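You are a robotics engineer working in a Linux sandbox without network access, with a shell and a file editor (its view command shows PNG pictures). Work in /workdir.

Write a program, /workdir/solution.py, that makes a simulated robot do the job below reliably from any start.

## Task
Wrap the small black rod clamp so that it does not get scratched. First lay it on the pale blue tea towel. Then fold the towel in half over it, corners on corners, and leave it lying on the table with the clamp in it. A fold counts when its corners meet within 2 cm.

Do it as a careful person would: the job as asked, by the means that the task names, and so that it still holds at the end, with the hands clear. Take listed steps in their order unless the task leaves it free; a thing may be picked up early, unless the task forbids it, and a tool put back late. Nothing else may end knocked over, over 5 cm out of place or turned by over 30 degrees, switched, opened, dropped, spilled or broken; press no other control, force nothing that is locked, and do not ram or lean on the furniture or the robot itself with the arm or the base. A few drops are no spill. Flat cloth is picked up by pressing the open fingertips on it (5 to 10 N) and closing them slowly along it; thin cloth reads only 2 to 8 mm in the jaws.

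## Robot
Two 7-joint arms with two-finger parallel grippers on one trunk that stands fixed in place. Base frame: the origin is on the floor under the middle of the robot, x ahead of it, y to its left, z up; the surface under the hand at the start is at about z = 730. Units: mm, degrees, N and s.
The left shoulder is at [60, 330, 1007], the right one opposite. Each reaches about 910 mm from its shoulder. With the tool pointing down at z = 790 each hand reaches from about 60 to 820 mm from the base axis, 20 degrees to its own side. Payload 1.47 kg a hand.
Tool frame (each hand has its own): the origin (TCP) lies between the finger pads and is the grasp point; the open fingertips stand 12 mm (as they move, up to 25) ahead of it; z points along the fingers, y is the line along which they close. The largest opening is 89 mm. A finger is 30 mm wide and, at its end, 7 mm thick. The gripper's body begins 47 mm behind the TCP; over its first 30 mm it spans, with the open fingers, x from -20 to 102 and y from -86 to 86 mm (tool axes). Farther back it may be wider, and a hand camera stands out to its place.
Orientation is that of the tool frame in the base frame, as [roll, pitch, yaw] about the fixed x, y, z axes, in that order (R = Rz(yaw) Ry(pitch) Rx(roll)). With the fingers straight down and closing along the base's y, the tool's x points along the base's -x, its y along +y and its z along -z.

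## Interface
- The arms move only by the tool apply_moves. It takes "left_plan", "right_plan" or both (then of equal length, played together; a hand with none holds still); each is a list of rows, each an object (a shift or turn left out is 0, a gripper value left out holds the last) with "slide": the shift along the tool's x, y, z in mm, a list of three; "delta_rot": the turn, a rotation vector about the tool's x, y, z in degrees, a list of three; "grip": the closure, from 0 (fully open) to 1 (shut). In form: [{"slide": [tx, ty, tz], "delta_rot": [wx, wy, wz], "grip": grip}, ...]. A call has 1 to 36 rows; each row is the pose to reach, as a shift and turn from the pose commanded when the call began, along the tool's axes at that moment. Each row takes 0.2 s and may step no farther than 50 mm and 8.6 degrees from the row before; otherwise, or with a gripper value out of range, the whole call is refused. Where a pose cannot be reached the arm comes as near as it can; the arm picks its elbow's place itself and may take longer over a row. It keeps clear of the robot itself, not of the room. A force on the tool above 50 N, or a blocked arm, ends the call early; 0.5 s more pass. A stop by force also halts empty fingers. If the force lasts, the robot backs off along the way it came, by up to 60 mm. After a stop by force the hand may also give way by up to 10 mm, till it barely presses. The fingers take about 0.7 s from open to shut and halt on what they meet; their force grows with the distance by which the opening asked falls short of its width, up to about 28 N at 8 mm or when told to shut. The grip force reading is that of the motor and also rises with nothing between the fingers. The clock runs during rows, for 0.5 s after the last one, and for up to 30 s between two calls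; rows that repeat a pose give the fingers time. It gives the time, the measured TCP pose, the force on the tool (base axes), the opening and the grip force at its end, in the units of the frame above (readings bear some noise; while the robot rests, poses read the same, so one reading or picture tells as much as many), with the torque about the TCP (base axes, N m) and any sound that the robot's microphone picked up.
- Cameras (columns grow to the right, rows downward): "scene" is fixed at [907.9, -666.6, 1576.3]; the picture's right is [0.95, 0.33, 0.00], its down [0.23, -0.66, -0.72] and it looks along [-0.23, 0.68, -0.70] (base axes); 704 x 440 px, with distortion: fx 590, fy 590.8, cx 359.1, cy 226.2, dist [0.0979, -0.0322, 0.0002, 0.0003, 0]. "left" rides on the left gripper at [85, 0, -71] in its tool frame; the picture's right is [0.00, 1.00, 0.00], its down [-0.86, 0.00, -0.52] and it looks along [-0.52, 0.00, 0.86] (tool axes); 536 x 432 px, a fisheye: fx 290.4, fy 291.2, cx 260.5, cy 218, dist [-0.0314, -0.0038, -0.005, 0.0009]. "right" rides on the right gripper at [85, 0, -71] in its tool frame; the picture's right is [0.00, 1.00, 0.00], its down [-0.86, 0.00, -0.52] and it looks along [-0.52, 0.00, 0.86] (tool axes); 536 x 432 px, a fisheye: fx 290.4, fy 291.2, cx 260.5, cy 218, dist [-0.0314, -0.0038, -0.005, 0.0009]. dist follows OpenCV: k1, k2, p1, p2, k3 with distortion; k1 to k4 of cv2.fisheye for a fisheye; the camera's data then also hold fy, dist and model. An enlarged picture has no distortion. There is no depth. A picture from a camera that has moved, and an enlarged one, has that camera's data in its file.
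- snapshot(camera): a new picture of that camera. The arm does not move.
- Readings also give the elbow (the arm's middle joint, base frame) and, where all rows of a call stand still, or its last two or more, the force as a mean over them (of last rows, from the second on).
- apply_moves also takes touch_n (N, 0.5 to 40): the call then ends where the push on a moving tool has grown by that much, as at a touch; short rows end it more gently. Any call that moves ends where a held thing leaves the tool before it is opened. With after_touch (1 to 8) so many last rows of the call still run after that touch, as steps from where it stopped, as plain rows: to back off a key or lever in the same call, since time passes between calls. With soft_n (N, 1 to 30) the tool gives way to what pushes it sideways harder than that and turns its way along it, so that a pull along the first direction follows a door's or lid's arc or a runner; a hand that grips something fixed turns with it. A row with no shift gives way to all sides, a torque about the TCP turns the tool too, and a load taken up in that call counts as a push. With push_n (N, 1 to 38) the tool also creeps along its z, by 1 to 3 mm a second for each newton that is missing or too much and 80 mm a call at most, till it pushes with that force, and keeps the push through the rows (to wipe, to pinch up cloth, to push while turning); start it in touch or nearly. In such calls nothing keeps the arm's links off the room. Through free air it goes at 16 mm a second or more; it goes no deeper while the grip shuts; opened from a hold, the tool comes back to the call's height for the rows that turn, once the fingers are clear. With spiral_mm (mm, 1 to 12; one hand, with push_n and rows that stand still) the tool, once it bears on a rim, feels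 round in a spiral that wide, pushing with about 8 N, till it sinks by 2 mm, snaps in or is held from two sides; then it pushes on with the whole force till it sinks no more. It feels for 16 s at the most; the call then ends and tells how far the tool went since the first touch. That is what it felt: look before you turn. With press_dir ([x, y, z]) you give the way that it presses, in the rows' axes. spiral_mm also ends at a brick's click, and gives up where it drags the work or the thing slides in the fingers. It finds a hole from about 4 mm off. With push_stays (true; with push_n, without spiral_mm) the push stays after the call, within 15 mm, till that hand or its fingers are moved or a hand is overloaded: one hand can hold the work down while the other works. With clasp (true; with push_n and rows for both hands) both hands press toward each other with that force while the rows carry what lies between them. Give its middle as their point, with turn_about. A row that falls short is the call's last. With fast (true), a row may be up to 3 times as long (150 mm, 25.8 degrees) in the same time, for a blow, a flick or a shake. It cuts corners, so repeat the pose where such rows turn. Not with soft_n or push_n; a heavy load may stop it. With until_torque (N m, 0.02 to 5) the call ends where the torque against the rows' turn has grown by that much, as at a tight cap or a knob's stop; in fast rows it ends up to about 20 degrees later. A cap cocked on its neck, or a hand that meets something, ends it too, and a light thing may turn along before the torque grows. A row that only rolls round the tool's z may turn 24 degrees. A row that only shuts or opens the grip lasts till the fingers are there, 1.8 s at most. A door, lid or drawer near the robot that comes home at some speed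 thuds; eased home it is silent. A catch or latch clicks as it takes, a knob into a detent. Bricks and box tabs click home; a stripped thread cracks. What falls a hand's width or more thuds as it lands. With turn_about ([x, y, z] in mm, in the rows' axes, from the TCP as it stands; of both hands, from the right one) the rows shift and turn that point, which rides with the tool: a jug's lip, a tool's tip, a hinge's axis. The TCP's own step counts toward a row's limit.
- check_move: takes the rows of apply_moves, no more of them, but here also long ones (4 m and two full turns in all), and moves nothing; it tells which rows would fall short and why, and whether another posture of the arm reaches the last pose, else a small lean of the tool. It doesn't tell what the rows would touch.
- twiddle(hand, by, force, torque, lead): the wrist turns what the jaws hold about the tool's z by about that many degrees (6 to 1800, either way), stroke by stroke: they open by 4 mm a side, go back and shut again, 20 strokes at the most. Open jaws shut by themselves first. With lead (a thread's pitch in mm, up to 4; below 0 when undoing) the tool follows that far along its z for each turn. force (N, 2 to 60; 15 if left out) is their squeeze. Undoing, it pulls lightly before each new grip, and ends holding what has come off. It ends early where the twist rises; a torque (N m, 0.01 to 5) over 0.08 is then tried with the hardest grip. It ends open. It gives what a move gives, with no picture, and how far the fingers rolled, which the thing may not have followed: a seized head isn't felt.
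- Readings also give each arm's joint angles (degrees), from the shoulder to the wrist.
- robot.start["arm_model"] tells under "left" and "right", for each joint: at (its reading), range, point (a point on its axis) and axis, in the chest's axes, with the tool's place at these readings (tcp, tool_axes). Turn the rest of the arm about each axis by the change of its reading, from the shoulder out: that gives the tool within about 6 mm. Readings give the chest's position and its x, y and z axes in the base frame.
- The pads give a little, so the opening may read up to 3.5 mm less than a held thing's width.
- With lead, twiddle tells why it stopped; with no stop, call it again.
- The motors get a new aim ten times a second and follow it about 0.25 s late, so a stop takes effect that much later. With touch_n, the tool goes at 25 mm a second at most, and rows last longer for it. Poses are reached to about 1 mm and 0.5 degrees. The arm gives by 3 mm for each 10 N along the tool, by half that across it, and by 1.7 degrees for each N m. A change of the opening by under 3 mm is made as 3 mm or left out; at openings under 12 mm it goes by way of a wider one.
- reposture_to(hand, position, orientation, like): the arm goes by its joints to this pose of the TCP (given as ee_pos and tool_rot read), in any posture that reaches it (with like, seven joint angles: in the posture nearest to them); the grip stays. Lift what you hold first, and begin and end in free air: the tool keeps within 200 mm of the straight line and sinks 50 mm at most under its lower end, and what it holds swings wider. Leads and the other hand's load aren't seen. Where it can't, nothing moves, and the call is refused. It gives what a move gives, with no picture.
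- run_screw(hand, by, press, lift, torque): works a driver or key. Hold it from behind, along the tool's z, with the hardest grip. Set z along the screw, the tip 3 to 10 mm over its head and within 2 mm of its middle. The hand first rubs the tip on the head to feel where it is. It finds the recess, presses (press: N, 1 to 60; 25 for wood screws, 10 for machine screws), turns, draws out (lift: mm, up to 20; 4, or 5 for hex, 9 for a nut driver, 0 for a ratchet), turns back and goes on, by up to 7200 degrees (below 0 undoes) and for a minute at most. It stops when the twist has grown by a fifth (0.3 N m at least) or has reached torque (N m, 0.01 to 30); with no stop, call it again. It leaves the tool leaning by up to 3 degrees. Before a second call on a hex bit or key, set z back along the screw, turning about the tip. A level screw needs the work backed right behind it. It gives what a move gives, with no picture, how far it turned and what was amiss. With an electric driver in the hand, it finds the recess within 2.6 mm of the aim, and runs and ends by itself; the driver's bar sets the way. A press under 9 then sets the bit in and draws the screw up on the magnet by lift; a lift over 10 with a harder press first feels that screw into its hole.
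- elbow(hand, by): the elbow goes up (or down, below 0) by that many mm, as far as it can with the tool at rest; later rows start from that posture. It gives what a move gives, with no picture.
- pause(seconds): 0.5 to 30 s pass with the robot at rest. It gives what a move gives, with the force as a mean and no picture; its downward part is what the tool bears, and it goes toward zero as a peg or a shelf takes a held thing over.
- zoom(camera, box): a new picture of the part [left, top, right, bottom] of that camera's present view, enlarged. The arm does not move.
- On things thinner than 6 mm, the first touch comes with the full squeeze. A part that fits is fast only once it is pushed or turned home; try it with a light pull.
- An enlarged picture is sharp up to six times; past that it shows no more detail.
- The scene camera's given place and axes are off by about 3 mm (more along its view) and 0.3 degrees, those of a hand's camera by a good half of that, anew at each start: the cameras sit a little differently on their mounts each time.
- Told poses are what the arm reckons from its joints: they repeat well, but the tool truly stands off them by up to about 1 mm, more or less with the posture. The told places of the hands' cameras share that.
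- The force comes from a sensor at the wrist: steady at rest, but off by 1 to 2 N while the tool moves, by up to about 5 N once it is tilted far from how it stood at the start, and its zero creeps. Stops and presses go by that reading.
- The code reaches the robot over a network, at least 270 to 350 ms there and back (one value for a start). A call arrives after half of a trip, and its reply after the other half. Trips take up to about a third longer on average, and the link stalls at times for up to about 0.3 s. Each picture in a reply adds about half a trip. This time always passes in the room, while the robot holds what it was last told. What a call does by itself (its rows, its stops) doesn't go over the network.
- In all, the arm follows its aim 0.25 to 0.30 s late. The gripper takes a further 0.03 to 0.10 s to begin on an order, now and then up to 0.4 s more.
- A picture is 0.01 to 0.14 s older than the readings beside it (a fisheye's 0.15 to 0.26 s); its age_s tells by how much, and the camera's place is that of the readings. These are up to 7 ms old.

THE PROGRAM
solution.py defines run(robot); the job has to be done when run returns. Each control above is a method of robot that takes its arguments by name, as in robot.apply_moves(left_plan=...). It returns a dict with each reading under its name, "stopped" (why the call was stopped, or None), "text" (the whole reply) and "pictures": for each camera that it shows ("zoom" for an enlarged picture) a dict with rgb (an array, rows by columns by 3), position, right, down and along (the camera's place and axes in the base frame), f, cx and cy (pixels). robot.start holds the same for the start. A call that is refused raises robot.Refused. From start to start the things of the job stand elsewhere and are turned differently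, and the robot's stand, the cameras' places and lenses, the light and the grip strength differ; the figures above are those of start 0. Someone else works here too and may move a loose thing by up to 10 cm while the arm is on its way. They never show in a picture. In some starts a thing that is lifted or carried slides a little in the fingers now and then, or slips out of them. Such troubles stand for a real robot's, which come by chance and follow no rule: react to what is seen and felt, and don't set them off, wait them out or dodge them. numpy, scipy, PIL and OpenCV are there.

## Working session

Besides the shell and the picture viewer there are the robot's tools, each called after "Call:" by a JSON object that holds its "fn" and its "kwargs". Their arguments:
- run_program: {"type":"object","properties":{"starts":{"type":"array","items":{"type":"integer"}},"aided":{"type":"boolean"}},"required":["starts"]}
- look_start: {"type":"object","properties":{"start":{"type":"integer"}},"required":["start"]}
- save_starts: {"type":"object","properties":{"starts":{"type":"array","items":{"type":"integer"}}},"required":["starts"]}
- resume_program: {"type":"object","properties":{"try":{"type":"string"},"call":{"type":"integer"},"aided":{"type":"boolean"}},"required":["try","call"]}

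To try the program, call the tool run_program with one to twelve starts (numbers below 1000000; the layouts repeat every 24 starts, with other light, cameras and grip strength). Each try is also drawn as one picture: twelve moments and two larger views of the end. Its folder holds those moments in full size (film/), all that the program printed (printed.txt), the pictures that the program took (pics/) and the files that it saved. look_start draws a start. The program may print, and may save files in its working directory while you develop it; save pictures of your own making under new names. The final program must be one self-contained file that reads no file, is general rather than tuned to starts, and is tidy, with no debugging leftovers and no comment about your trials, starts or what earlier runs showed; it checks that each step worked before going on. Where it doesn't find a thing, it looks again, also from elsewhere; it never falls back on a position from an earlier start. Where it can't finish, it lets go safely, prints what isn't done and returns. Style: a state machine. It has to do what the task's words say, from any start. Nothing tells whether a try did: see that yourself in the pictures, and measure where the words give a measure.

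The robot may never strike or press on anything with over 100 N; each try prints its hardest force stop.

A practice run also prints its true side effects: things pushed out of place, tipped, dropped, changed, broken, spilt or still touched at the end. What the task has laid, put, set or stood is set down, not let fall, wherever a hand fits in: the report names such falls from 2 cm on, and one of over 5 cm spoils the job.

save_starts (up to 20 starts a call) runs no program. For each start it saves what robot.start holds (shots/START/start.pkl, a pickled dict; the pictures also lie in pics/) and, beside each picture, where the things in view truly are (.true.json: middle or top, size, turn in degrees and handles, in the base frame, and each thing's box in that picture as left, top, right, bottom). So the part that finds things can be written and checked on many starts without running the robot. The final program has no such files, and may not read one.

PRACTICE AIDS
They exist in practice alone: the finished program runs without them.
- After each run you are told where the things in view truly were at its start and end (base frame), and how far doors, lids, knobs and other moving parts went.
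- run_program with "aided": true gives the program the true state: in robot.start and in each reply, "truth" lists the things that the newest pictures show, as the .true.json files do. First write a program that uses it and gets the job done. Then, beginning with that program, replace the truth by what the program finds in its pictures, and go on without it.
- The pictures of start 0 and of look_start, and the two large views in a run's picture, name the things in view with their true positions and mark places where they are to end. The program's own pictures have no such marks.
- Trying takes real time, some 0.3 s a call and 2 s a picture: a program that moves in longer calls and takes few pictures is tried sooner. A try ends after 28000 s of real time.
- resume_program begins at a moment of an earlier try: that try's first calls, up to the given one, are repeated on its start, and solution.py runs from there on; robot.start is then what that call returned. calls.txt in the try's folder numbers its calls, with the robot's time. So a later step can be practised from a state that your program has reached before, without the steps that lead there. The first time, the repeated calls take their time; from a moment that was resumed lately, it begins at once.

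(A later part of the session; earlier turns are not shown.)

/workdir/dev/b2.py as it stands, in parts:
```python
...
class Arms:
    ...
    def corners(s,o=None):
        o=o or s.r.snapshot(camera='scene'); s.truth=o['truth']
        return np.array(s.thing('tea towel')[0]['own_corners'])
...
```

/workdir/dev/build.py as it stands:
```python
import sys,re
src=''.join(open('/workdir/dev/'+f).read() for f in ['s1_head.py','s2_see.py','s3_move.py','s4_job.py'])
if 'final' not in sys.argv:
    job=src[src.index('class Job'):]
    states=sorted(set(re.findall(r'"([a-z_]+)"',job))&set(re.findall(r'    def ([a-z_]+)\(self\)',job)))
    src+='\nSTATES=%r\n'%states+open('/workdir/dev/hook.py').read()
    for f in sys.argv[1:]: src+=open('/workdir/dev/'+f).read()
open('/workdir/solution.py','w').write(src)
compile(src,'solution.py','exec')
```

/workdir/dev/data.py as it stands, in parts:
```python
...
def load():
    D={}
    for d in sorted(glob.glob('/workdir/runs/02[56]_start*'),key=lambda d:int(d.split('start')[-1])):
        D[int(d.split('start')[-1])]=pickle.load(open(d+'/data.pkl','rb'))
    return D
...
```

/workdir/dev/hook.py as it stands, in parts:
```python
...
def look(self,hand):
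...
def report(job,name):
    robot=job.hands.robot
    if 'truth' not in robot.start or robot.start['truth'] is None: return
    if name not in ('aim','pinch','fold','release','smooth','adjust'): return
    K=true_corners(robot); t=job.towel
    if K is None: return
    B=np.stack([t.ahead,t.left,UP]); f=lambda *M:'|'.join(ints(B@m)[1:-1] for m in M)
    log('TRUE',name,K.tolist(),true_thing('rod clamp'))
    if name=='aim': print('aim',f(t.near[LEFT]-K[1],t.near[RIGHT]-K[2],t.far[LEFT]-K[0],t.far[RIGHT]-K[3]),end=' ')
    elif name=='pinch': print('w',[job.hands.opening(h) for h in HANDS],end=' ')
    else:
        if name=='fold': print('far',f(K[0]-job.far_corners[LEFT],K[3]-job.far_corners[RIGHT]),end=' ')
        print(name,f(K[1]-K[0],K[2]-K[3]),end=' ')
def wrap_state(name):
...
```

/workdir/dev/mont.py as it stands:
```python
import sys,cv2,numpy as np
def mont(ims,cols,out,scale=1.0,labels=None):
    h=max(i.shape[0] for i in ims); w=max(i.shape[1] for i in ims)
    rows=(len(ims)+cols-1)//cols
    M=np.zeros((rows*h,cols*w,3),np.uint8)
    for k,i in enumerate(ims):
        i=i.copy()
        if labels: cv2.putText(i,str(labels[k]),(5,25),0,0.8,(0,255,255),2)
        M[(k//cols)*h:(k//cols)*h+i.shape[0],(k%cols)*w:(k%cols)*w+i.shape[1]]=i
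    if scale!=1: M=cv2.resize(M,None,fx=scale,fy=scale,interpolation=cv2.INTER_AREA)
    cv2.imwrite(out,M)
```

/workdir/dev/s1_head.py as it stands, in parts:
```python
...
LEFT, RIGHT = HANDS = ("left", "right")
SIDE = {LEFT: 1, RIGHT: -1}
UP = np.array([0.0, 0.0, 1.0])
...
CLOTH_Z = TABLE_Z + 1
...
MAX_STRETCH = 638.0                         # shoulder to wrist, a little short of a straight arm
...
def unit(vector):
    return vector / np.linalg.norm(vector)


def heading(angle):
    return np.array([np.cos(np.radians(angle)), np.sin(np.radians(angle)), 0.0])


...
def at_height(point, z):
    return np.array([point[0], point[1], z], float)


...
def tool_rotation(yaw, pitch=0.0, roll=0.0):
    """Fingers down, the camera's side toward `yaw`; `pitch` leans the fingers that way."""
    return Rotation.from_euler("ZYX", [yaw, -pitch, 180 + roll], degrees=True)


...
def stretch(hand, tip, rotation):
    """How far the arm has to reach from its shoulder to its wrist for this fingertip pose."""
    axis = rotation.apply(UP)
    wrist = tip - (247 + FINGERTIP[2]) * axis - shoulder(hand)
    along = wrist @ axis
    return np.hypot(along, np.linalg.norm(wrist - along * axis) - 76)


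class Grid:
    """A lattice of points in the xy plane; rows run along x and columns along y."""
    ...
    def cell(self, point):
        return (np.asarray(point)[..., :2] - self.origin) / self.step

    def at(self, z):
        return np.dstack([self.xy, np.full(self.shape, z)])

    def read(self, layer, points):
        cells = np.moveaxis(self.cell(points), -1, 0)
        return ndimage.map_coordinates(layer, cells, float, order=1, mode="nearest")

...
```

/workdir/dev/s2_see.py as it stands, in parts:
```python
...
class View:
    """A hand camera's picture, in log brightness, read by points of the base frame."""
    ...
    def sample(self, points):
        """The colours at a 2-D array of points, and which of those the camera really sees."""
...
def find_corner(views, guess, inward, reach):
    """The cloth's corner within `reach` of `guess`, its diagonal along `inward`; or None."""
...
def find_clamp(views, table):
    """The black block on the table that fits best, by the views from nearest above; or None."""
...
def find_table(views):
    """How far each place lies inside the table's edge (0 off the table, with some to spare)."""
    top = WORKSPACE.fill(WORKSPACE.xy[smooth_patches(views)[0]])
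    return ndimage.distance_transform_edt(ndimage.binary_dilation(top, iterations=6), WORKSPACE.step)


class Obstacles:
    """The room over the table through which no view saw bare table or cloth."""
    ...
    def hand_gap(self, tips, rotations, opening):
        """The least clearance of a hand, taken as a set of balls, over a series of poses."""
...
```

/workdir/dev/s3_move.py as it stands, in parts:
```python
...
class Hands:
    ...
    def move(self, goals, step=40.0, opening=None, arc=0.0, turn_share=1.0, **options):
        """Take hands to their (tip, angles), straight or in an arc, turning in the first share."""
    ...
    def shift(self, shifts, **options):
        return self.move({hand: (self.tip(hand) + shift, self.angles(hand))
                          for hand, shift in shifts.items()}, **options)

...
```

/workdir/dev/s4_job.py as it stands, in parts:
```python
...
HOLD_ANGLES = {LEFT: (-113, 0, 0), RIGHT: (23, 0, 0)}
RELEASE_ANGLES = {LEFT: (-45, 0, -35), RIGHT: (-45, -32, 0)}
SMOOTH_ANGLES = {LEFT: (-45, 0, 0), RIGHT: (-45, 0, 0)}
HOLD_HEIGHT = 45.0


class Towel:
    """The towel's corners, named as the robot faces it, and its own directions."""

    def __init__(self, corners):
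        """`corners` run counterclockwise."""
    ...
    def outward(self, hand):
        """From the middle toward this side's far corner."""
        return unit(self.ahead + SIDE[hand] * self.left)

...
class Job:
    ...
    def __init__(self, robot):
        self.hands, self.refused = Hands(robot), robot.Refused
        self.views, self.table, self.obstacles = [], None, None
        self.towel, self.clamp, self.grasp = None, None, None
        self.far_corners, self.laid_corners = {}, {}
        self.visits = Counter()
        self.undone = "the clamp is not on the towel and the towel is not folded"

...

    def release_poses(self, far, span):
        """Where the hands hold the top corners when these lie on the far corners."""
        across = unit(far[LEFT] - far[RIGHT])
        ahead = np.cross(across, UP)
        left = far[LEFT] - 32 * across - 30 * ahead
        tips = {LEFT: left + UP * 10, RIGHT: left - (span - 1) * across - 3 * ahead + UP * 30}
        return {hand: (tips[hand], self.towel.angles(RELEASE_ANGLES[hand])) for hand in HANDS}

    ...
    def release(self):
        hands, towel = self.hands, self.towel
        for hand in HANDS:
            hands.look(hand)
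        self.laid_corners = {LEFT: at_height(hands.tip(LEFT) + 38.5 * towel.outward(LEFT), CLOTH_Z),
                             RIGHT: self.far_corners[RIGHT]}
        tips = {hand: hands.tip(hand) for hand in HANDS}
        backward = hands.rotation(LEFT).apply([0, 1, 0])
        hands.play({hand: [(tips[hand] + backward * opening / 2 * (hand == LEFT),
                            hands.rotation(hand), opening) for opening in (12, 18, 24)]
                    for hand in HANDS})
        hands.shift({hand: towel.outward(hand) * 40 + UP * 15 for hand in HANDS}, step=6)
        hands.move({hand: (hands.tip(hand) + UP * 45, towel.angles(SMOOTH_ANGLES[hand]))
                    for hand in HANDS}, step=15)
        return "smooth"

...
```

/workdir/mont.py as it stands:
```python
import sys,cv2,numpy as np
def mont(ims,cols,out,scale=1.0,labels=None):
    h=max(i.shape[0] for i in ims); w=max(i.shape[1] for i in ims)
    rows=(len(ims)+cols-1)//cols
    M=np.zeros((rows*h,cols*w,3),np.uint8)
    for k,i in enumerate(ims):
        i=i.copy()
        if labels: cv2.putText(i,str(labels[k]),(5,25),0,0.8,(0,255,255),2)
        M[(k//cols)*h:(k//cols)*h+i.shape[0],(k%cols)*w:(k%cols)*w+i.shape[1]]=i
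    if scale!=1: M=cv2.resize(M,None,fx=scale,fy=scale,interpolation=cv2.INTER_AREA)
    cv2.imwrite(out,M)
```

```bash
cd /workdir && sed -n '/STATE reach/,$p' runs/027_start22/log.txt | cut -c1-210 | grep -v '^  play' | head -120
```

```text
STATE reach
       left [ 420.3  349.9 1050.2] [0,35,0] err 0.5 F [-1.0, -0.3, -0.2] w 88.8 0.0 [18,-57,-18,155,-23,47,14] st 266
       right [ 559.8 -259.9 1049.5] [0,20,0] err 0.0 F [-0.1, -0.1, 0.1] w 88.8 0.0 [-13,-13,20,119,2,53,7] st 437
       left [ 579.8  350.4 1040.4] [15,0,0] err 0.6 F [0.8, 0.0, 0.0] w 88.8 0.1 [22,9,-27,91,4,81,10] st 538
       right [ 400.  -379.9 1039.8] [0,0,0] err 0.2 F [-0.5, 0.0, 0.4] w 88.8 0.1 [-16,-27,6,126,3,80,-11] st 404
       left [579.2 351.  855.8] [14,0,0] err 0.9 F [-0.1, 0.0, 0.1] w 52.0 0.1 [23,17,-28,113,10,53,5] st 460
       left [578.9 348.6 775.8] [13,0,0] err 0.2 F [-0.1, -0.1, 0.3] w 52.0 0.1 [21,25,-24,116,15,42,1] st 446
  grasp left [579.5 350.2 736. ] (np.float64(14.622908568208626), 0, 0) 24.0 -80.37698969468921
  clamp None
STATE look_for_clamp
       left [578.5 348.7 850.8] [13,0,0] err 0.9 F [-0.1, 0.2, 0.1] w 52.0 0.0 [22,17,-26,114,9,52,5] st 458
       left [578.7 348.7 850.6] [13,0,0] err 0.3 F [-0.4, 0.3, 0.0] w 88.8 0.0 [22,17,-26,113,9,52,5] st 458
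  clamp Clamp(centre=array([551.2, 300.2, 742. ]), yaw=np.float64(32.625140908553135), score=np.float64(0.8835331706849286))
STATE reach
       left [578.6 348.9 855.4] [13,0,0] err 0.6 F [-0.1, 0.2, 0.0] w 88.8 0.0 [22,16,-26,113,9,52,5] st 459
       left [551.4 299.7 856.9] [-58,0,0] err 1.0 F [0.1, 0.2, 0.1] w 78.0 0.0 [19,11,-16,119,4,51,-57] st 435
       left [552.  300.3 774.5] [-57,0,0] err 1.5 F [-0.1, 0.3, 0.1] w 78.0 0.1 [19,20,-16,123,8,39,-59] st 419
  grasp left [552.1 300.  736. ] [-57.2   0.    0. ] 50.0 9.623010305310736
  clamp Clamp(centre=array([552.1, 300. , 742. ]), yaw=np.float64(32.78288039734811), score=np.float64(0.8822224406475775))
STATE pick_up
       left [552.5 300.  736.7] [-57,0,0] err 0.8 F [-0.3, 0.2, 0.4] w 78.0 0.2 [18,24,-14,124,11,33,-61] st 415
       left [552.5 300.  736.8] [-57,0,0] err 0.1 F [-0.2, 0.1, 0.2] w 50.0 20.7 [18,24,-14,124,11,32,-61] st 415
STATE lay_down
       left [553.1 299.6 770.8] [-57,0,0] err 0.7 F [-0.1, 0.2, -0.5] w 50.0 20.4 [19,20,-15,123,9,37,-60] st 417
       left [659.4  15.2 768.8] [10,0,0] err 2.3 F [0.0, 0.1, -0.8] w 50.0 21.6 [40,55,-21,66,19,62,28] st 603
       left [661.   15.4 743.2] [10,0,0] err 12.5 F [0.0, 0.6, 1.0] w 50.0 20.8 [40,57,-20,66,19,60,28] st 603
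       left [660.1  14.9 743.4] [10,0,0] err 1.0 F [-0.1, 0.3, -0.1] w 68.0 0.0 [40,57,-20,66,19,60,28] st 602
       left [660.5  15.1 783.4] [10,0,0] err 0.4 F [0.0, -0.1, 0.0] w 68.0 0.1 [40,54,-20,65,18,64,29] st 605
STATE check_clamp
       left [453.1 135.8 979.7] [0,25,0] err 1.1 F [-0.9, 0.1, -0.1] w 88.8 0.1 [60,-26,-26,141,-35,47,56] st 329
       right [ 452.5 -124.8  979.8] [0,25,0] err 0.4 F [-0.6, -0.2, -0.1] w 88.8 0.0 [-8,-29,38,141,8,40,24] st 334
       left [560.5 135.7 979.4] [0,25,0] err 1.8 F [-0.9, 0.1, -0.2] w 88.8 0.0 [61,-6,-36,125,-22,39,39] st 408
       right [ 562.2 -125.3  980. ] [0,25,0] err 0.6 F [-0.4, -0.2, -0.1] w 88.8 0.0 [-21,-6,46,124,-10,38,32] st 413
  clamp Clamp(centre=array([660.6,  16.5, 742. ]), yaw=np.float64(101.0261044998252), score=np.float64(0.7866457931206836))
STATE aim
       left [432.1 131.5 832. ] [55,0,0] err 1.6 F [-0.1, 0.0, 0.2] w 88.8 0.0 [60,1,-32,136,0,43,83] st 360
       right [ 474.4 -172.3  831.5] [-125,0,0] err 2.3 F [-0.2, -0.2, -0.3] w 88.8 0.1 [-22,6,43,132,-6,44,150] st 380
       left [431.6 130.2 830.8] [-125,0,0] err 0.5 F [-0.3, 0.2, 0.0] w 88.8 0.0 [53,1,-24,136,1,43,-97] st 359
       right [ 475.9 -174.3  831.1] [55,0,0] err 0.3 F [0.0, -0.1, -0.3] w 88.8 0.1 [-43,10,64,131,-12,45,-25] st 381
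TRUE aim [[728.0, 179.0, 731.0], [430.0, 129.0, 731.0], [475.0, -171.0, 731.0], [773.0, -121.0, 731.0]] {'name': 'rod clamp', 'centre': [660.0, 15.0, 743.0], 'size': [50.0, 24.0, 24.0], 'yaw': -80.0, 'tilt': 0,
STATE pinch
       left [431.6 130.2 830.8] [-125,0,0] err 0.0 F [-0.3, 0.2, 0.3] w 39.5 0.1 [53,1,-24,136,1,43,-97] st 359
       right [ 475.8 -174.5  831. ] [55,0,0] err 0.2 F [0.0, -0.2, -0.4] w 31.5 0.1 [-43,10,64,131,-12,45,-25] st 381
       left [453.3 113.6 800.8] [-125,0,0] err 0.4 F [-0.6, 0.5, 0.2] w 39.5 0.0 [52,10,-23,132,6,39,-100] st 379
       right [ 494.3 -143.9  810.1] [55,40,0] err 0.7 F [-0.3, -0.5, -0.2] w 31.5 0.1 [-66,33,83,153,32,-9,-80] st 270
       left [453.2 114.3 736. ] [-125,0,0] err 0.4 F [-0.2, 0.3, 0.0] w 39.5 0.0 [49,19,-19,133,13,30,-106] st 373
       right [ 494.  -144.1  745.9] [55,40,0] err 0.3 F [-0.1, -0.4, -0.2] w 31.5 0.1 [-52,46,67,151,26,-20,-85] st 281
       right [ 494.3 -143.2  741.8] [55,40,0] err 4.2 F [-0.8, -0.3, 6.3] w 32.0 0.9 [-52,47,66,151,25,-21,-85] st 283
       left [454.3 113.2 731.3] [-125,0,0] err 4.7 F [-0.8, 1.0, 6.6] w 40.0 0.6 [48,20,-18,133,13,29,-106] st 374
       left [470.1 102.  732. ] [-125,0,0] err 0.9 F [-1.0, 1.1, 5.8] w 2.5 20.1 [47,22,-18,129,13,30,-106] st 391
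       right [ 494.9 -142.8  741.7] [55,40,0] err 0.5 F [-0.2, 0.4, 6.1] w 2.0 20.7 [-52,48,66,151,24,-21,-84] st 283
       left [469.6 100.7 744.1] [-125,0,0] err 3.0 F [-0.3, 0.5, 0.1] w 2.5 19.7 [48,20,-18,129,12,32,-105] st 393
       right [ 493.3 -142.1  753. ] [55,40,0] err 4.1 F [-0.1, -0.4, -0.4] w 2.0 20.3 [-53,45,68,152,26,-20,-83] st 279
TRUE pinch [[729.0, 176.0, 731.0], [465.0, 102.0, 733.0], [475.0, -169.0, 754.0], [762.0, -126.0, 731.0]] {'name': 'rod clamp', 'centre': [660.0, 15.0, 743.0], 'size': [50.0, 24.0, 24.0], 'yaw': -81.0, 'tilt': 
STATE fold
       left [470.1  99.7 775.3] [-103,0,0] err 1.3 F [-0.2, -0.8, -0.1] w 2.5 19.4 [52,17,-23,128,11,37,-81] st 396
       right [ 493.9 -142.7  776.8] [33,0,0] err 1.2 F [0.1, 1.1, -0.4] w 2.0 20.3 [24,15,-1,128,0,36,-10] st 398
       left [336.6  76.5 775.3] [-103,0,0] err 0.6 F [0.1, -0.8, 0.1] w 2.5 20.3 [61,1,-18,148,0,31,-61] st 301
       right [ 360.5 -165.5  776.7] [33,0,0] err 0.7 F [0.1, 0.9, -0.1] w 2.0 20.8 [27,-5,2,155,0,30,-5] st 268
       left [570.2 121.8 740.8] [-35,0,-35] err 1.1 F [0.5, -1.4, -0.9] w 2.5 19.7 [28,47,-25,90,51,75,-54] st 531
       right [ 605.  -119.6  759.9] [-35,-32,0] err 1.5 F [-0.1, -0.1, -0.4] w 2.0 20.9 [14,56,-4,65,26,84,38] st 604
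TRUE fold [[587.0, 151.0, 731.0], [564.0, 110.0, 739.0], [597.0, -114.0, 792.0], [616.0, -151.0, 731.0]] {'name': 'rod clamp', 'centre': [515.0, -9.0, 743.0], 'size': [50.0, 24.0, 24.0], 'yaw': -80.0, 'tilt': 0
STATE release
       left [564.5 114.1 747.7] [-35,0,-35] err 0.4 F [0.3, -0.9, -0.6] w 24.0 0.1 [29,45,-25,92,51,74,-53] st 526
       right [ 604.8 -119.7  760. ] [-35,-32,0] err 0.2 F [-0.3, -0.4, -0.3] w 24.5 0.1 [14,56,-4,65,26,84,38] st 604
       left [589.1 146.4 763.5] [-35,0,-35] err 1.9 F [0.4, -1.2, -0.5] w 24.0 0.0 [25,47,-25,85,49,79,-53] st 547
       right [ 637.2 -142.9  774.8] [-35,-32,0] err 0.5 F [-0.4, -0.4, -0.6] w 24.5 0.1 [10,64,-4,48,24,93,39] st 632
       left [588.7 146.6 808.7] [-35,0,0] err 0.5 F [-0.4, 0.6, 0.0] w 24.0 0.0 [55,33,-42,104,27,53,-34] st 489
       right [ 636.5 -142.7  820.2] [-35,0,0] err 0.9 F [0.2, -0.4, -0.2] w 24.5 0.1 [29,34,-14,91,10,56,47] st 539
TRUE release [[587.0, 151.0, 731.0], [574.0, 123.0, 757.0], [645.0, -130.0, 732.0], [616.0, -151.0, 731.0]] {'name': 'rod clamp', 'centre': [515.0, -9.0, 743.0], 'size': [50.0, 24.0, 24.0], 'yaw': -80.0, 'tilt'
STATE smooth
       left [588.9 146.5 808.6] [-35,0,0] err 0.2 F [-0.3, 0.5, 0.2] w 36.0 0.1 [55,33,-42,104,27,53,-34] st 489
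       right [ 636.8 -142.6  820.3] [-35,0,0] err 0.3 F [0.2, -0.5, -0.2] w 0.0 17.2 [29,34,-14,91,10,56,47] st 539
       left [540.3  80.5 791. ] [-35,0,0] err 0.9 F [-0.2, 0.6, 0.1] w 36.0 0.0 [63,31,-40,110,26,48,-25] st 468
       right [ 580.1 -100.8  790.3] [-35,0,0] err 1.5 F [-0.1, -0.4, -0.4] w 0.0 16.9 [35,30,-13,104,9,47,53] st 495
       left [541.6  79.9 744.8] [-35,0,0] err 0.7 F [0.6, 0.3, 0.4] w 36.0 0.1 [61,37,-37,110,31,44,-28] st 467
       right [580.4 -98.9 745.1] [-35,0,0] err 1.0 F [0.1, -0.3, -0.1] w 0.0 16.5 [35,35,-12,104,10,42,52] st 494
       left [566.2 116.8 743.2] [-35,0,0] err 0.9 F [-0.1, 0.4, -0.3] w 36.0 0.1 [56,38,-36,108,32,44,-33] st 473
       right [ 615.1 -124.6  743.4] [-35,0,0] err 0.9 F [0.2, -0.3, -0.5] w 0.0 17.4 [30,39,-12,98,11,45,48] st 516
       left [576.4 129.5 734.4] [-35,0,0] err 0.8 F [-0.1, 0.4, 0.1] w 36.0 0.0 [53,40,-36,107,32,44,-35] st 478
       right [ 628.5 -134.3  734.7] [-35,0,0] err 0.8 F [-0.1, -0.3, -0.4] w 0.0 16.8 [29,41,-12,95,11,45,47] st 525
       left [576.8 129.4 732.5] [-35,0,0] err 1.9 F [-0.9, 1.6, 5.3] w 36.0 0.1 [53,40,-35,107,32,44,-35] st 478
       left [573.1 122.5 733.5] [-35,0,0] err 1.5 F [0.8, 1.1, 4.5] w 18.0 0.0 [54,39,-35,107,32,44,-34] st 477
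       left [571.7 122.  790. ] [-35,0,0] err 3.8 F [-0.3, 0.4, -0.1] w 18.0 0.0 [56,33,-39,107,26,50,-31] st 480
       right [ 629.1 -134.8  794.7] [-35,0,0] err 0.8 F [-0.1, -0.2, -0.8] w 0.0 17.5 [30,35,-13,94,9,52,48] st 529
TRUE smooth [[582.0, 146.0, 731.0], [589.0, 146.0, 732.0], [646.0, -129.0, 731.0], [616.0, -150.0, 731.0]] {'name': 'rod clamp', 'centre': [515.0, -8.0, 743.0], 'size': [50.0, 24.0, 24.0], 'yaw': -80.0, 'tilt':
STATE inspect
       left [562.  148.1 820.9] [10,0,0] err 0.8 F [0.0, 0.4, -0.1] w 88.8 0.0 [65,30,-51,110,30,53,10] st 465
       right [ 610.8 -147.6  820.8] [10,0,0] err 0.8 F [-0.3, -0.5, -0.7] w 88.8 0.1 [23,28,-5,99,3,52,6] st 511
       left [428.1 128.6 930.7] [0,25,0] err 1.0 F [-0.5, 0.6, -0.2] w 88.8 0.0 [77,-30,-40,147,-50,47,70] st 290
       right [ 427.3 -131.6  930. ] [0,25,0] err 0.1 F [-0.1, -0.4, -0.3] w 88.8 0.1 [32,-24,2,150,-23,34,51] st 287
       left [537.1 127.7 929.8] [0,25,0] err 0.8 F [-1.5, 0.5, 0.0] w 88.8 0.1 [87,-8,-60,132,-33,34,50] st 373
       right [ 538.2 -131.8  929.6] [0,25,0] err 1.0 F [-0.5, -0.3, -0.4] w 88.8 0.0 [29,-4,-3,133,-21,31,42] st 372
STATE let_go
       left [536.7 127.8 929.5] [0,25,0] err 0.6 F [-1.0, 0.3, -0.2] w 88.8 0.1 [87,-8,-60,132,-33,34,50] st 372
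       right [ 537.9 -130.8  929.7] [0,25,0] err 0.0 F [0.2, -0.2, -0.3] w 88.8 0.0 [29,-4,-3,133,-22,31,42] st 371
       left [536.7 127.8 929.5] [0,25,0] err 0.0 F [-1.1, 0.2, -0.2] w 88.8 0.0 [87,-8,-60,132,-33,34,50] st 372
       right [ 537.9 -130.8  929.7] [0,25,0] err 0.0 F [0.2, -0.1, -0.3] w 88.8 0.1 [29,-4,-3,133,-22,31,42] st 371
```

View /workdir/runs/027_start22/film.png

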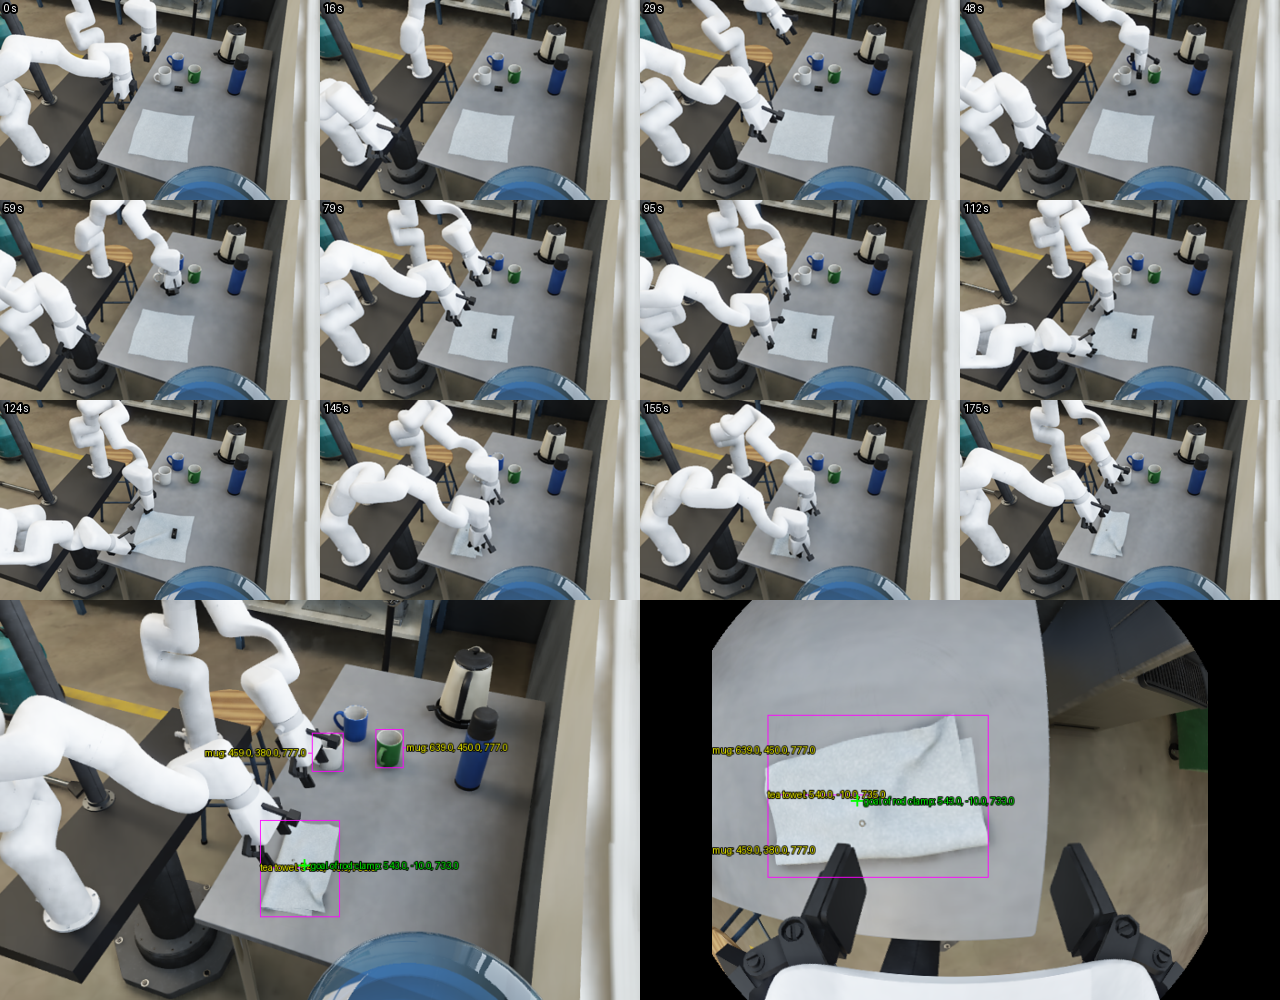

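```bash
cd /workdir/dev && cat > vw.py <<'EOF'
import pickle,glob,sys,re
exec(open('/workdir/dev/s1_head.py').read()+open('/workdir/dev/s2_see.py').read()+open('/workdir/dev/s3_move.py').read()+open('/workdir/dev/s4_job.py').read())
from mont import mont
np.set_printoptions(precision=1,suppress=True,linewidth=200)
def runs(*ids): return [d for r in ids for d in sorted(glob.glob(f'/workdir/runs/{r}_start*'),key=lambda d:int(d.split('start')[-1]))]
def num(d): return int(d.split('start')[-1])
def views(d,state=None): return [v for v in pickle.load(open(d+'/views.pkl','rb')) if state is None or v['state']==state]
def mk(v): return View(v['picture'],v['tcp'],Rotation.from_matrix(v['R']),v['opening'])
def thing(v,name):
    t=[t for t in v['truth'] or [] if t['name']==name]; return t[0] if t else None
def bgr(v): return v['picture']['rgb'][...,::-1].copy()
def plan(V,grid,z=CLOTH_Z):
    c,s=V.sample(grid.at(z)); o=np.clip(np.exp(c)-8,0,255).astype(np.uint8)[...,::-1].copy(); o[~s]//=2; return o
def mark(im,grid,p,col,r=3):
    if p is not None: cv2.circle(im,tuple(np.round(grid.cell(p)[::-1]).astype(int).tolist()),r,col,1)
def up(im): return im[::-1,::-1].copy()
EOF
python3 - <<'EOF'
from vw import *
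d=runs('027')[0]
vs=views(d,'release')+views(d,'inspect')
mont([bgr(v) for v in vs],4,'../v/a.png',0.85,[v['state']+v['hand'] for v in vs])
EOF
```

```text
(no output)
```

View /workdir/v/a.png

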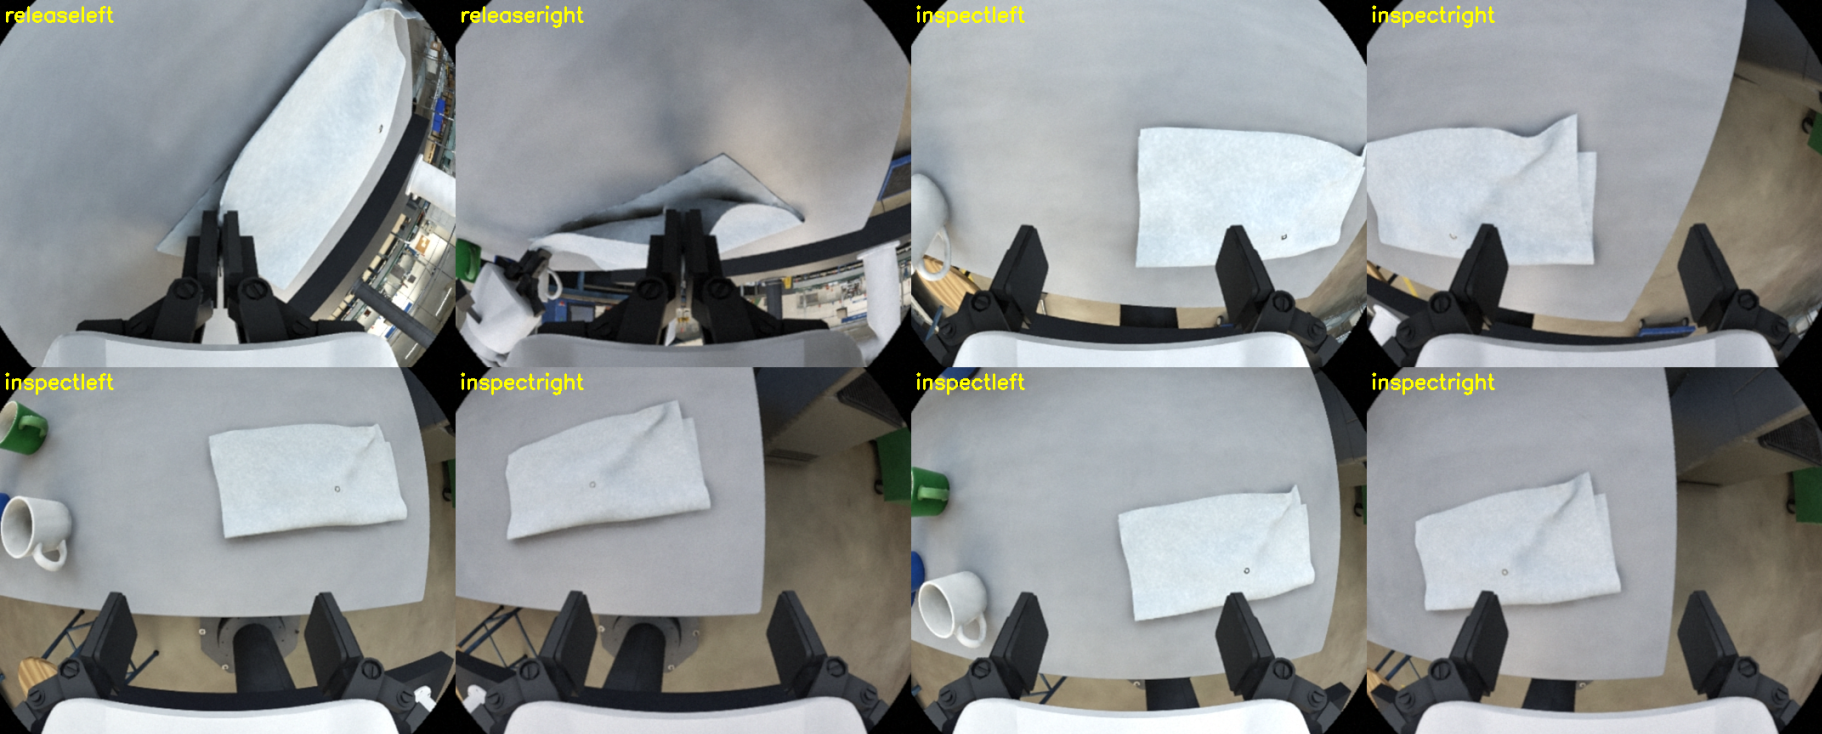

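```bash
cd /workdir/dev && python3 - <<'EOF'
from vw import *
d=runs('027')[0]
K=np.array([[587.0, 151.0, 731.0],[616.0, -151.0, 731.0]]); u=heading(9.6); v=heading(99.6)
ims=[]
for x,k,s in zip(views(d,'release'),K,(1,-1)):
    V=mk(x); c=find_corner([V],k+[8,5,0],-unit(u+s*v),25); print(None if c is None else c-k)
    g=Grid(k,70,.33); im=plan(V,g); mark(im,g,k,(0,0,255)); mark(im,g,c,(0,255,0),6); ims.append(up(im))
V=[mk(x) for x in views(d,'survey')]; tab=find_table(V); cl=find_clamp(V,tab); O=Obstacles(V,tab,cl)
H=((O.room<0)*(O.HEIGHTS-730)).max(-1); im=cv2.applyColorMap((H/300*255).astype(np.uint8),cv2.COLORMAP_JET); im[H==0]=60; im[(H==0)&(O.inland>0)]=110
ims.append(up(cv2.resize(im,None,fx=4,fy=4,interpolation=cv2.INTER_NEAREST)))
print([H[tuple(O.grid.cell(p).astype(int))] for p in ([459,380],[639,450],[489,550],[900,450])])
print([O.hand_gap([np.array([579,348,736.])],[tool_rotation(14+a)],52) for a in (0,90,180,270)])
mont(ims,3,'../v/a.png',1)
EOF
```

```text
None
[-1.  1.  0.]
[np.float64(130.0), np.float64(130.0), np.float64(130.0), np.float64(290.0)]
[np.float64(27.0470691368767), np.float64(13.286831926509564), np.float64(7.119393666559894), np.float64(13.286831926509564)]
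```

View /workdir/v/a.png

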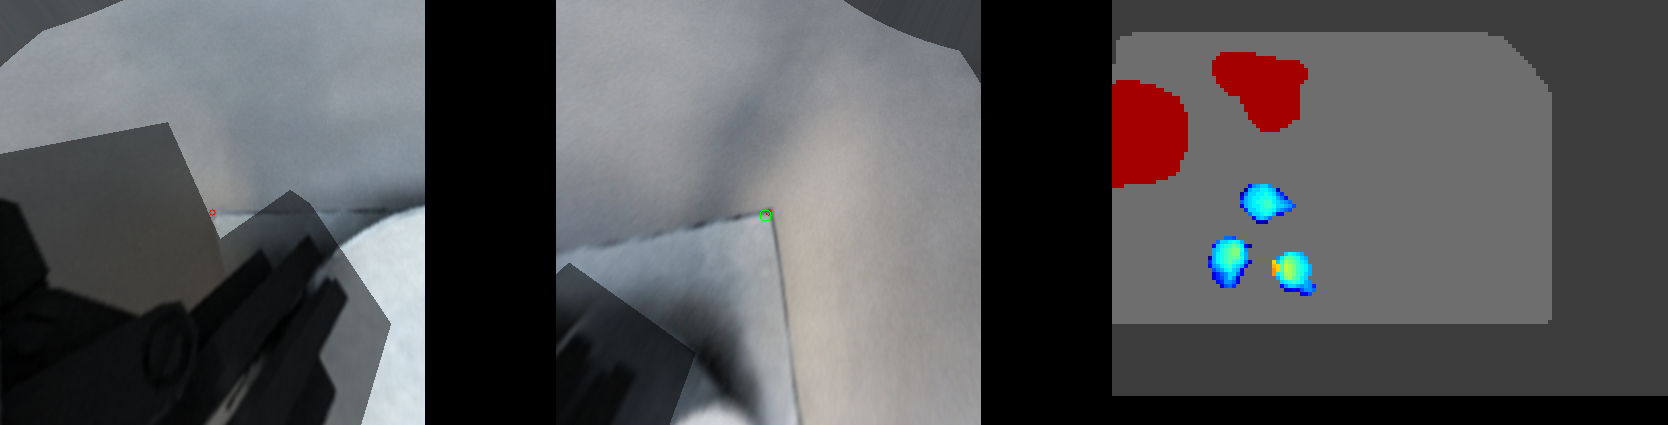

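```bash
cd /workdir/dev && python3 - <<'EOF'
s=open('s4_job.py').read()
i=s.index('    def release_poses'); j=s.index('        tips = {hand: hands.tip(hand) for hand in HANDS}\n        backward')
s=s[:i]+'''    def release_poses(self, shift=0):
        """Where the hands hold the top corners when these lie on the far corners."""
        far = self.far_corners
        across = unit(far[LEFT] - far[RIGHT])
        ahead, middle = np.cross(across, UP), (far[LEFT] + far[RIGHT]) / 2
        poses = {}
        for hand in HANDS:
            short, height = RELEASE_PLACE[hand]
            sideways = SIDE[hand] * (self.span + RELEASE_SPREAD) / 2 + RELEASE_OFFSET
            poses[hand] = (middle + sideways * across - short * ahead + height * UP + shift,
                           self.towel.angles(RELEASE_ANGLES[hand]))
        return poses

    def fold(self):
        """Draw the towel within reach, and carry the near corners over to the far ones."""
        hands, towel = self.hands, self.towel
        self.span = (hands.tip(LEFT) - hands.tip(RIGHT)) @ towel.left
        hands.move({hand: (at_height(hands.tip(hand), CLOTH_Z + HOLD_HEIGHT),
                           towel.angles(HOLD_ANGLES[hand])) for hand in HANDS}, step=4)
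        for drag in range(40, 300, 5):
            self.far_corners = {hand: towel.far[hand] - towel.ahead * (drag + TAKE_UP[hand])
                                for hand in HANDS}
            if all(stretch(hand, tip + towel.outward(hand) * 45, tool_rotation(*angles)) < MAX_STRETCH
                   for hand, (tip, angles) in self.release_poses(UP * 15).items()):
                break
        hands.shift({hand: -towel.ahead * drag for hand in HANDS}, step=12)
        hands.move(self.release_poses(UP * 18 - towel.ahead * 30), step=10, arc=38, turn_share=0.75)
        return "align"

    def align(self):
        """Look where the far corners have come to lie, and bring the held ones onto them."""
        hands, towel = self.hands, self.towel
        for hand in HANDS:
            corner = find_corner([hands.look(hand)], self.far_corners[hand], -towel.outward(hand), 25)
            if corner is not None:
                self.far_corners[hand] = corner
        hands.move(self.release_poses(), step=8)
        return "release"

    def release(self):
        hands, towel = self.hands, self.towel
        self.laid_corners = {LEFT: at_height(hands.tip(LEFT) + 38.5 * towel.outward(LEFT), CLOTH_Z),
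                             RIGHT: self.far_corners[RIGHT]}
'''+s[j:]
s=s.replace('''HOLD_HEIGHT = 45.0
''','''HOLD_HEIGHT = 45.0
TAKE_UP = {LEFT: 8.0, RIGHT: 22.0}          # how far pinching and lifting draw the far corners in
# At release the fingertips stand (short of the far edge, above the cloth), further apart than
# they pinched by the spread, and left of the towel's middle by the offset.
RELEASE_PLACE = {LEFT: (27.0, 10.0), RIGHT: (36.0, 14.0)}
RELEASE_SPREAD, RELEASE_OFFSET = 15.0, -6.0
''')
s=s.replace('self.far_corners, self.laid_corners = {}, {}','self.far_corners, self.laid_corners, self.span = {}, {}, 0.0')
open('s4_job.py','w').write(s)
s=open('hook.py').read()
s=s.replace("('aim','pinch','fold','release','smooth','adjust')","('aim','pinch','fold','align','release','smooth','adjust')")
s=s.replace('''        if name=='fold': print('far',f(K[0]-job.far_corners[LEFT],K[3]-job.far_corners[RIGHT]),end=' ')
        print(name,f(K[1]-K[0],K[2]-K[3]),end=' ')''','''        if name in('fold','align'): print(name,f(K[0]-job.far_corners[LEFT],K[3]-job.far_corners[RIGHT]),end=' ')
        else: print(name,f(K[1]-K[0],K[2]-K[3]),end=' ')''')
open('hook.py','w').write(s)
EOF
python3 build.py
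```

```text
(no output)
```

Call:
{"fn": "run_program", "kwargs": {"starts": [8,11,20,21], "aided": true}}

```text
start 8: the program ran to its end; ended at 165 s after 87 calls; force stops 0; side effects: none; picture: runs/028_start8/film.png
truly, at the start (base frame, mm): rod clamp middle [372.0, 387.0, 742.0], turned -91.0 degrees; tea towel middle [599.0, -1.0, 731.0], its own corners [[728.0, 179.0, 731.0], [430.0, 129.0, 731.0], [475.0, -172.0, 731.0], [773.0, -121.0, 731.0]], 100% lying open; tea table top top [715.0, 350.0, 730.0], turned -90.0 degrees; mug middle [520.0, 421.0, 777.0], turned -140.0 degrees; mug middle [700.0, 491.0, 777.0], turned -100.0 degrees; mug middle [550.0, 591.0, 777.0], turned 180.0 degrees; flask cup middle [900.0, 450.0, 962.0], turned -90.0 degrees; vacuum flask middle [900.0, 450.0, 856.0], turned -90.0 degrees
truly, at the end (base frame, mm): tea towel middle [559.0, -4.0, 736.0], its own corners [[613.0, 151.0, 731.0], [607.0, 149.0, 733.0], [624.0, -141.0, 734.0], [643.0, -144.0, 731.0]], 50% lying open; tea table top top [715.0, 350.0, 730.0], turned -90.0 degrees; mug middle [520.0, 421.0, 777.0], turned -140.0 degrees; mug middle [700.0, 491.0, 777.0], turned -100.0 degrees
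truly, parts that move: kettle lid turns from 0 (shut) to 82 (open) degrees: -0 at the start, -0 to -0 on the way, -0 at the end; kettle switch turns from 0 (shut) to 14 (open) degrees: 0 at the start, 0 to 0 on the way, 0 at the end
aim 0,1,0|1,1,0|1,0,0|-2,0,0 w [2.2, 1.9] fold -1,-2,0|-2,-3,0 align 3,2,0|-1,-4,0 release -27,-25,24|-18,6,4 smooth -6,-1,2|-18,6,3 The clamp is wrapped.

start 11: the program ran to its end; ended at 166 s after 87 calls; force stops 0; side effects: none; picture: runs/028_start11/film.png
truly, at the start (base frame, mm): rod clamp middle [455.0, 461.0, 742.0], turned 152.0 degrees; tea towel middle [649.0, -51.0, 731.0], its own corners [[778.0, 129.0, 731.0], [480.0, 79.0, 731.0], [525.0, -222.0, 731.0], [823.0, -171.0, 731.0]], 100% lying open; tea table top top [765.0, 300.0, 730.0], turned -90.0 degrees; mug middle [570.0, 419.0, 777.0], turned -140.0 degrees
truly, at the end (base frame, mm): tea towel middle [570.0, -64.0, 736.0], its own corners [[618.0, 94.0, 731.0], [623.0, 88.0, 732.0], [654.0, -201.0, 731.0], [649.0, -202.0, 731.0]], 51% lying open; tea table top top [765.0, 300.0, 730.0], turned -90.0 degrees; mug middle [570.0, 419.0, 777.0], turned -140.0 degrees
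truly, parts that move: kettle lid turns from 0 (shut) to 82 (open) degrees: -0 at the start, -0 to -0 on the way, -0 at the end; kettle switch turns from 0 (shut) to 14 (open) degrees: 0 at the start, 0 to 0 on the way, 0 at the end
aim 0,1,0|0,0,0|-3,-5,0|-4,-1,0 w [2.4, 2.4] fold 3,1,0|-1,-2,0 align 2,0,0|-1,-2,0 release -24,-31,26|-1,1,4 smooth 4,-7,1|5,0,0 The clamp is wrapped.

start 20: the program ran to its end; ended at 160 s after 87 calls; force stops 0; side effects: none; picture: runs/028_start20/film.png
truly, at the start (base frame, mm): rod clamp middle [308.0, 137.0, 742.0], turned 114.0 degrees; tea towel middle [549.0, -101.0, 731.0], its own corners [[678.0, 79.0, 731.0], [380.0, 29.0, 731.0], [425.0, -272.0, 731.0], [723.0, -221.0, 731.0]], 100% lying open; tea table top top [665.0, 250.0, 730.0], turned -90.0 degrees; mug middle [470.0, 250.0, 777.0], turned -140.0 degrees; mug middle [650.0, 320.0, 777.0], turned -100.0 degrees; mug middle [500.0, 421.0, 777.0], turned 180.0 degrees; flask cup middle [850.0, 350.0, 962.0], turned -90.0 degrees; vacuum flask middle [850.0, 350.0, 856.0], turned -90.0 degrees
truly, at the end (base frame, mm): tea towel middle [559.0, -100.0, 736.0], its own corners [[614.0, 55.0, 731.0], [611.0, 52.0, 733.0], [618.0, -239.0, 733.0], [642.0, -241.0, 731.0]], 50% lying open; tea table top top [665.0, 250.0, 730.0], turned -90.0 degrees; mug middle [470.0, 250.0, 777.0], turned -140.0 degrees; mug middle [650.0, 320.0, 777.0], turned -100.0 degrees; mug middle [500.0, 421.0, 777.0], turned 180.0 degrees; flask cup middle [850.0, 350.0, 962.0], turned -90.0 degrees
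truly, parts that move: kettle lid turns from 0 (shut) to 82 (open) degrees: -0 at the start, -0 to -0 on the way, -0 at the end; kettle switch turns from 0 (shut) to 14 (open) degrees: 0 at the start, 0 to 0 on the way, 0 at the end
aim 1,0,0|0,-1,0|2,0,0|1,-1,0 w [2.8, 1.6] fold -2,-8,0|-6,-6,0 align 0,-1,0|-1,-1,0 release -26,-24,25|-22,6,2 smooth -3,-2,2|-23,6,2 The clamp is wrapped.

start 21: the program ran to its end; ended at 189 s after 107 calls; force stops 0; side effects: none; picture: runs/028_start21/film.png
truly, at the start (base frame, mm): rod clamp middle [680.0, 387.0, 742.0], turned 13.0 degrees; tea towel middle [549.0, -51.0, 731.0], its own corners [[678.0, 129.0, 731.0], [380.0, 79.0, 731.0], [425.0, -222.0, 731.0], [723.0, -171.0, 731.0]], 100% lying open; tea table top top [665.0, 300.0, 730.0], turned -90.0 degrees; mug middle [500.0, 589.0, 777.0], turned 180.0 degrees; mug middle [470.0, 418.0, 777.0], turned -140.0 degrees; mug middle [650.0, 489.0, 777.0], turned -100.0 degrees; kettle switch middle [674.0, 682.0, 768.0], turned to 0.0 degrees (shut 0.0, open 14.0)
truly, at the end (base frame, mm): tea towel middle [562.0, -49.0, 736.0], its own corners [[617.0, 110.0, 731.0], [610.0, 95.0, 752.0], [638.0, -186.0, 738.0], [650.0, -183.0, 731.0]], 49% lying open; tea table top top [665.0, 300.0, 730.0], turned -90.0 degrees; mug middle [470.0, 418.0, 777.0], turned -140.0 degrees; flask cup middle [850.0, 400.0, 962.0], turned -90.0 degrees
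truly, parts that move: kettle switch turns from 0 (shut) to 14 (open) degrees: 0 at the start, 0 to 0 on the way, 0 at the end; kettle lid turns from 0 (shut) to 82 (open) degrees: -0 at the start, -0 to -0 on the way, -0 at the end
lay_down: the clamp slipped out
aim 1,0,0|-1,1,0|0,3,0|1,0,0 w [2.4, 1.9] fold 3,-10,0|-6,-5,0 align 1,0,0|9,1,0 release -29,-29,24|-12,3,13 smooth -9,-14,21|-12,-1,7 The clamp is wrapped.
```

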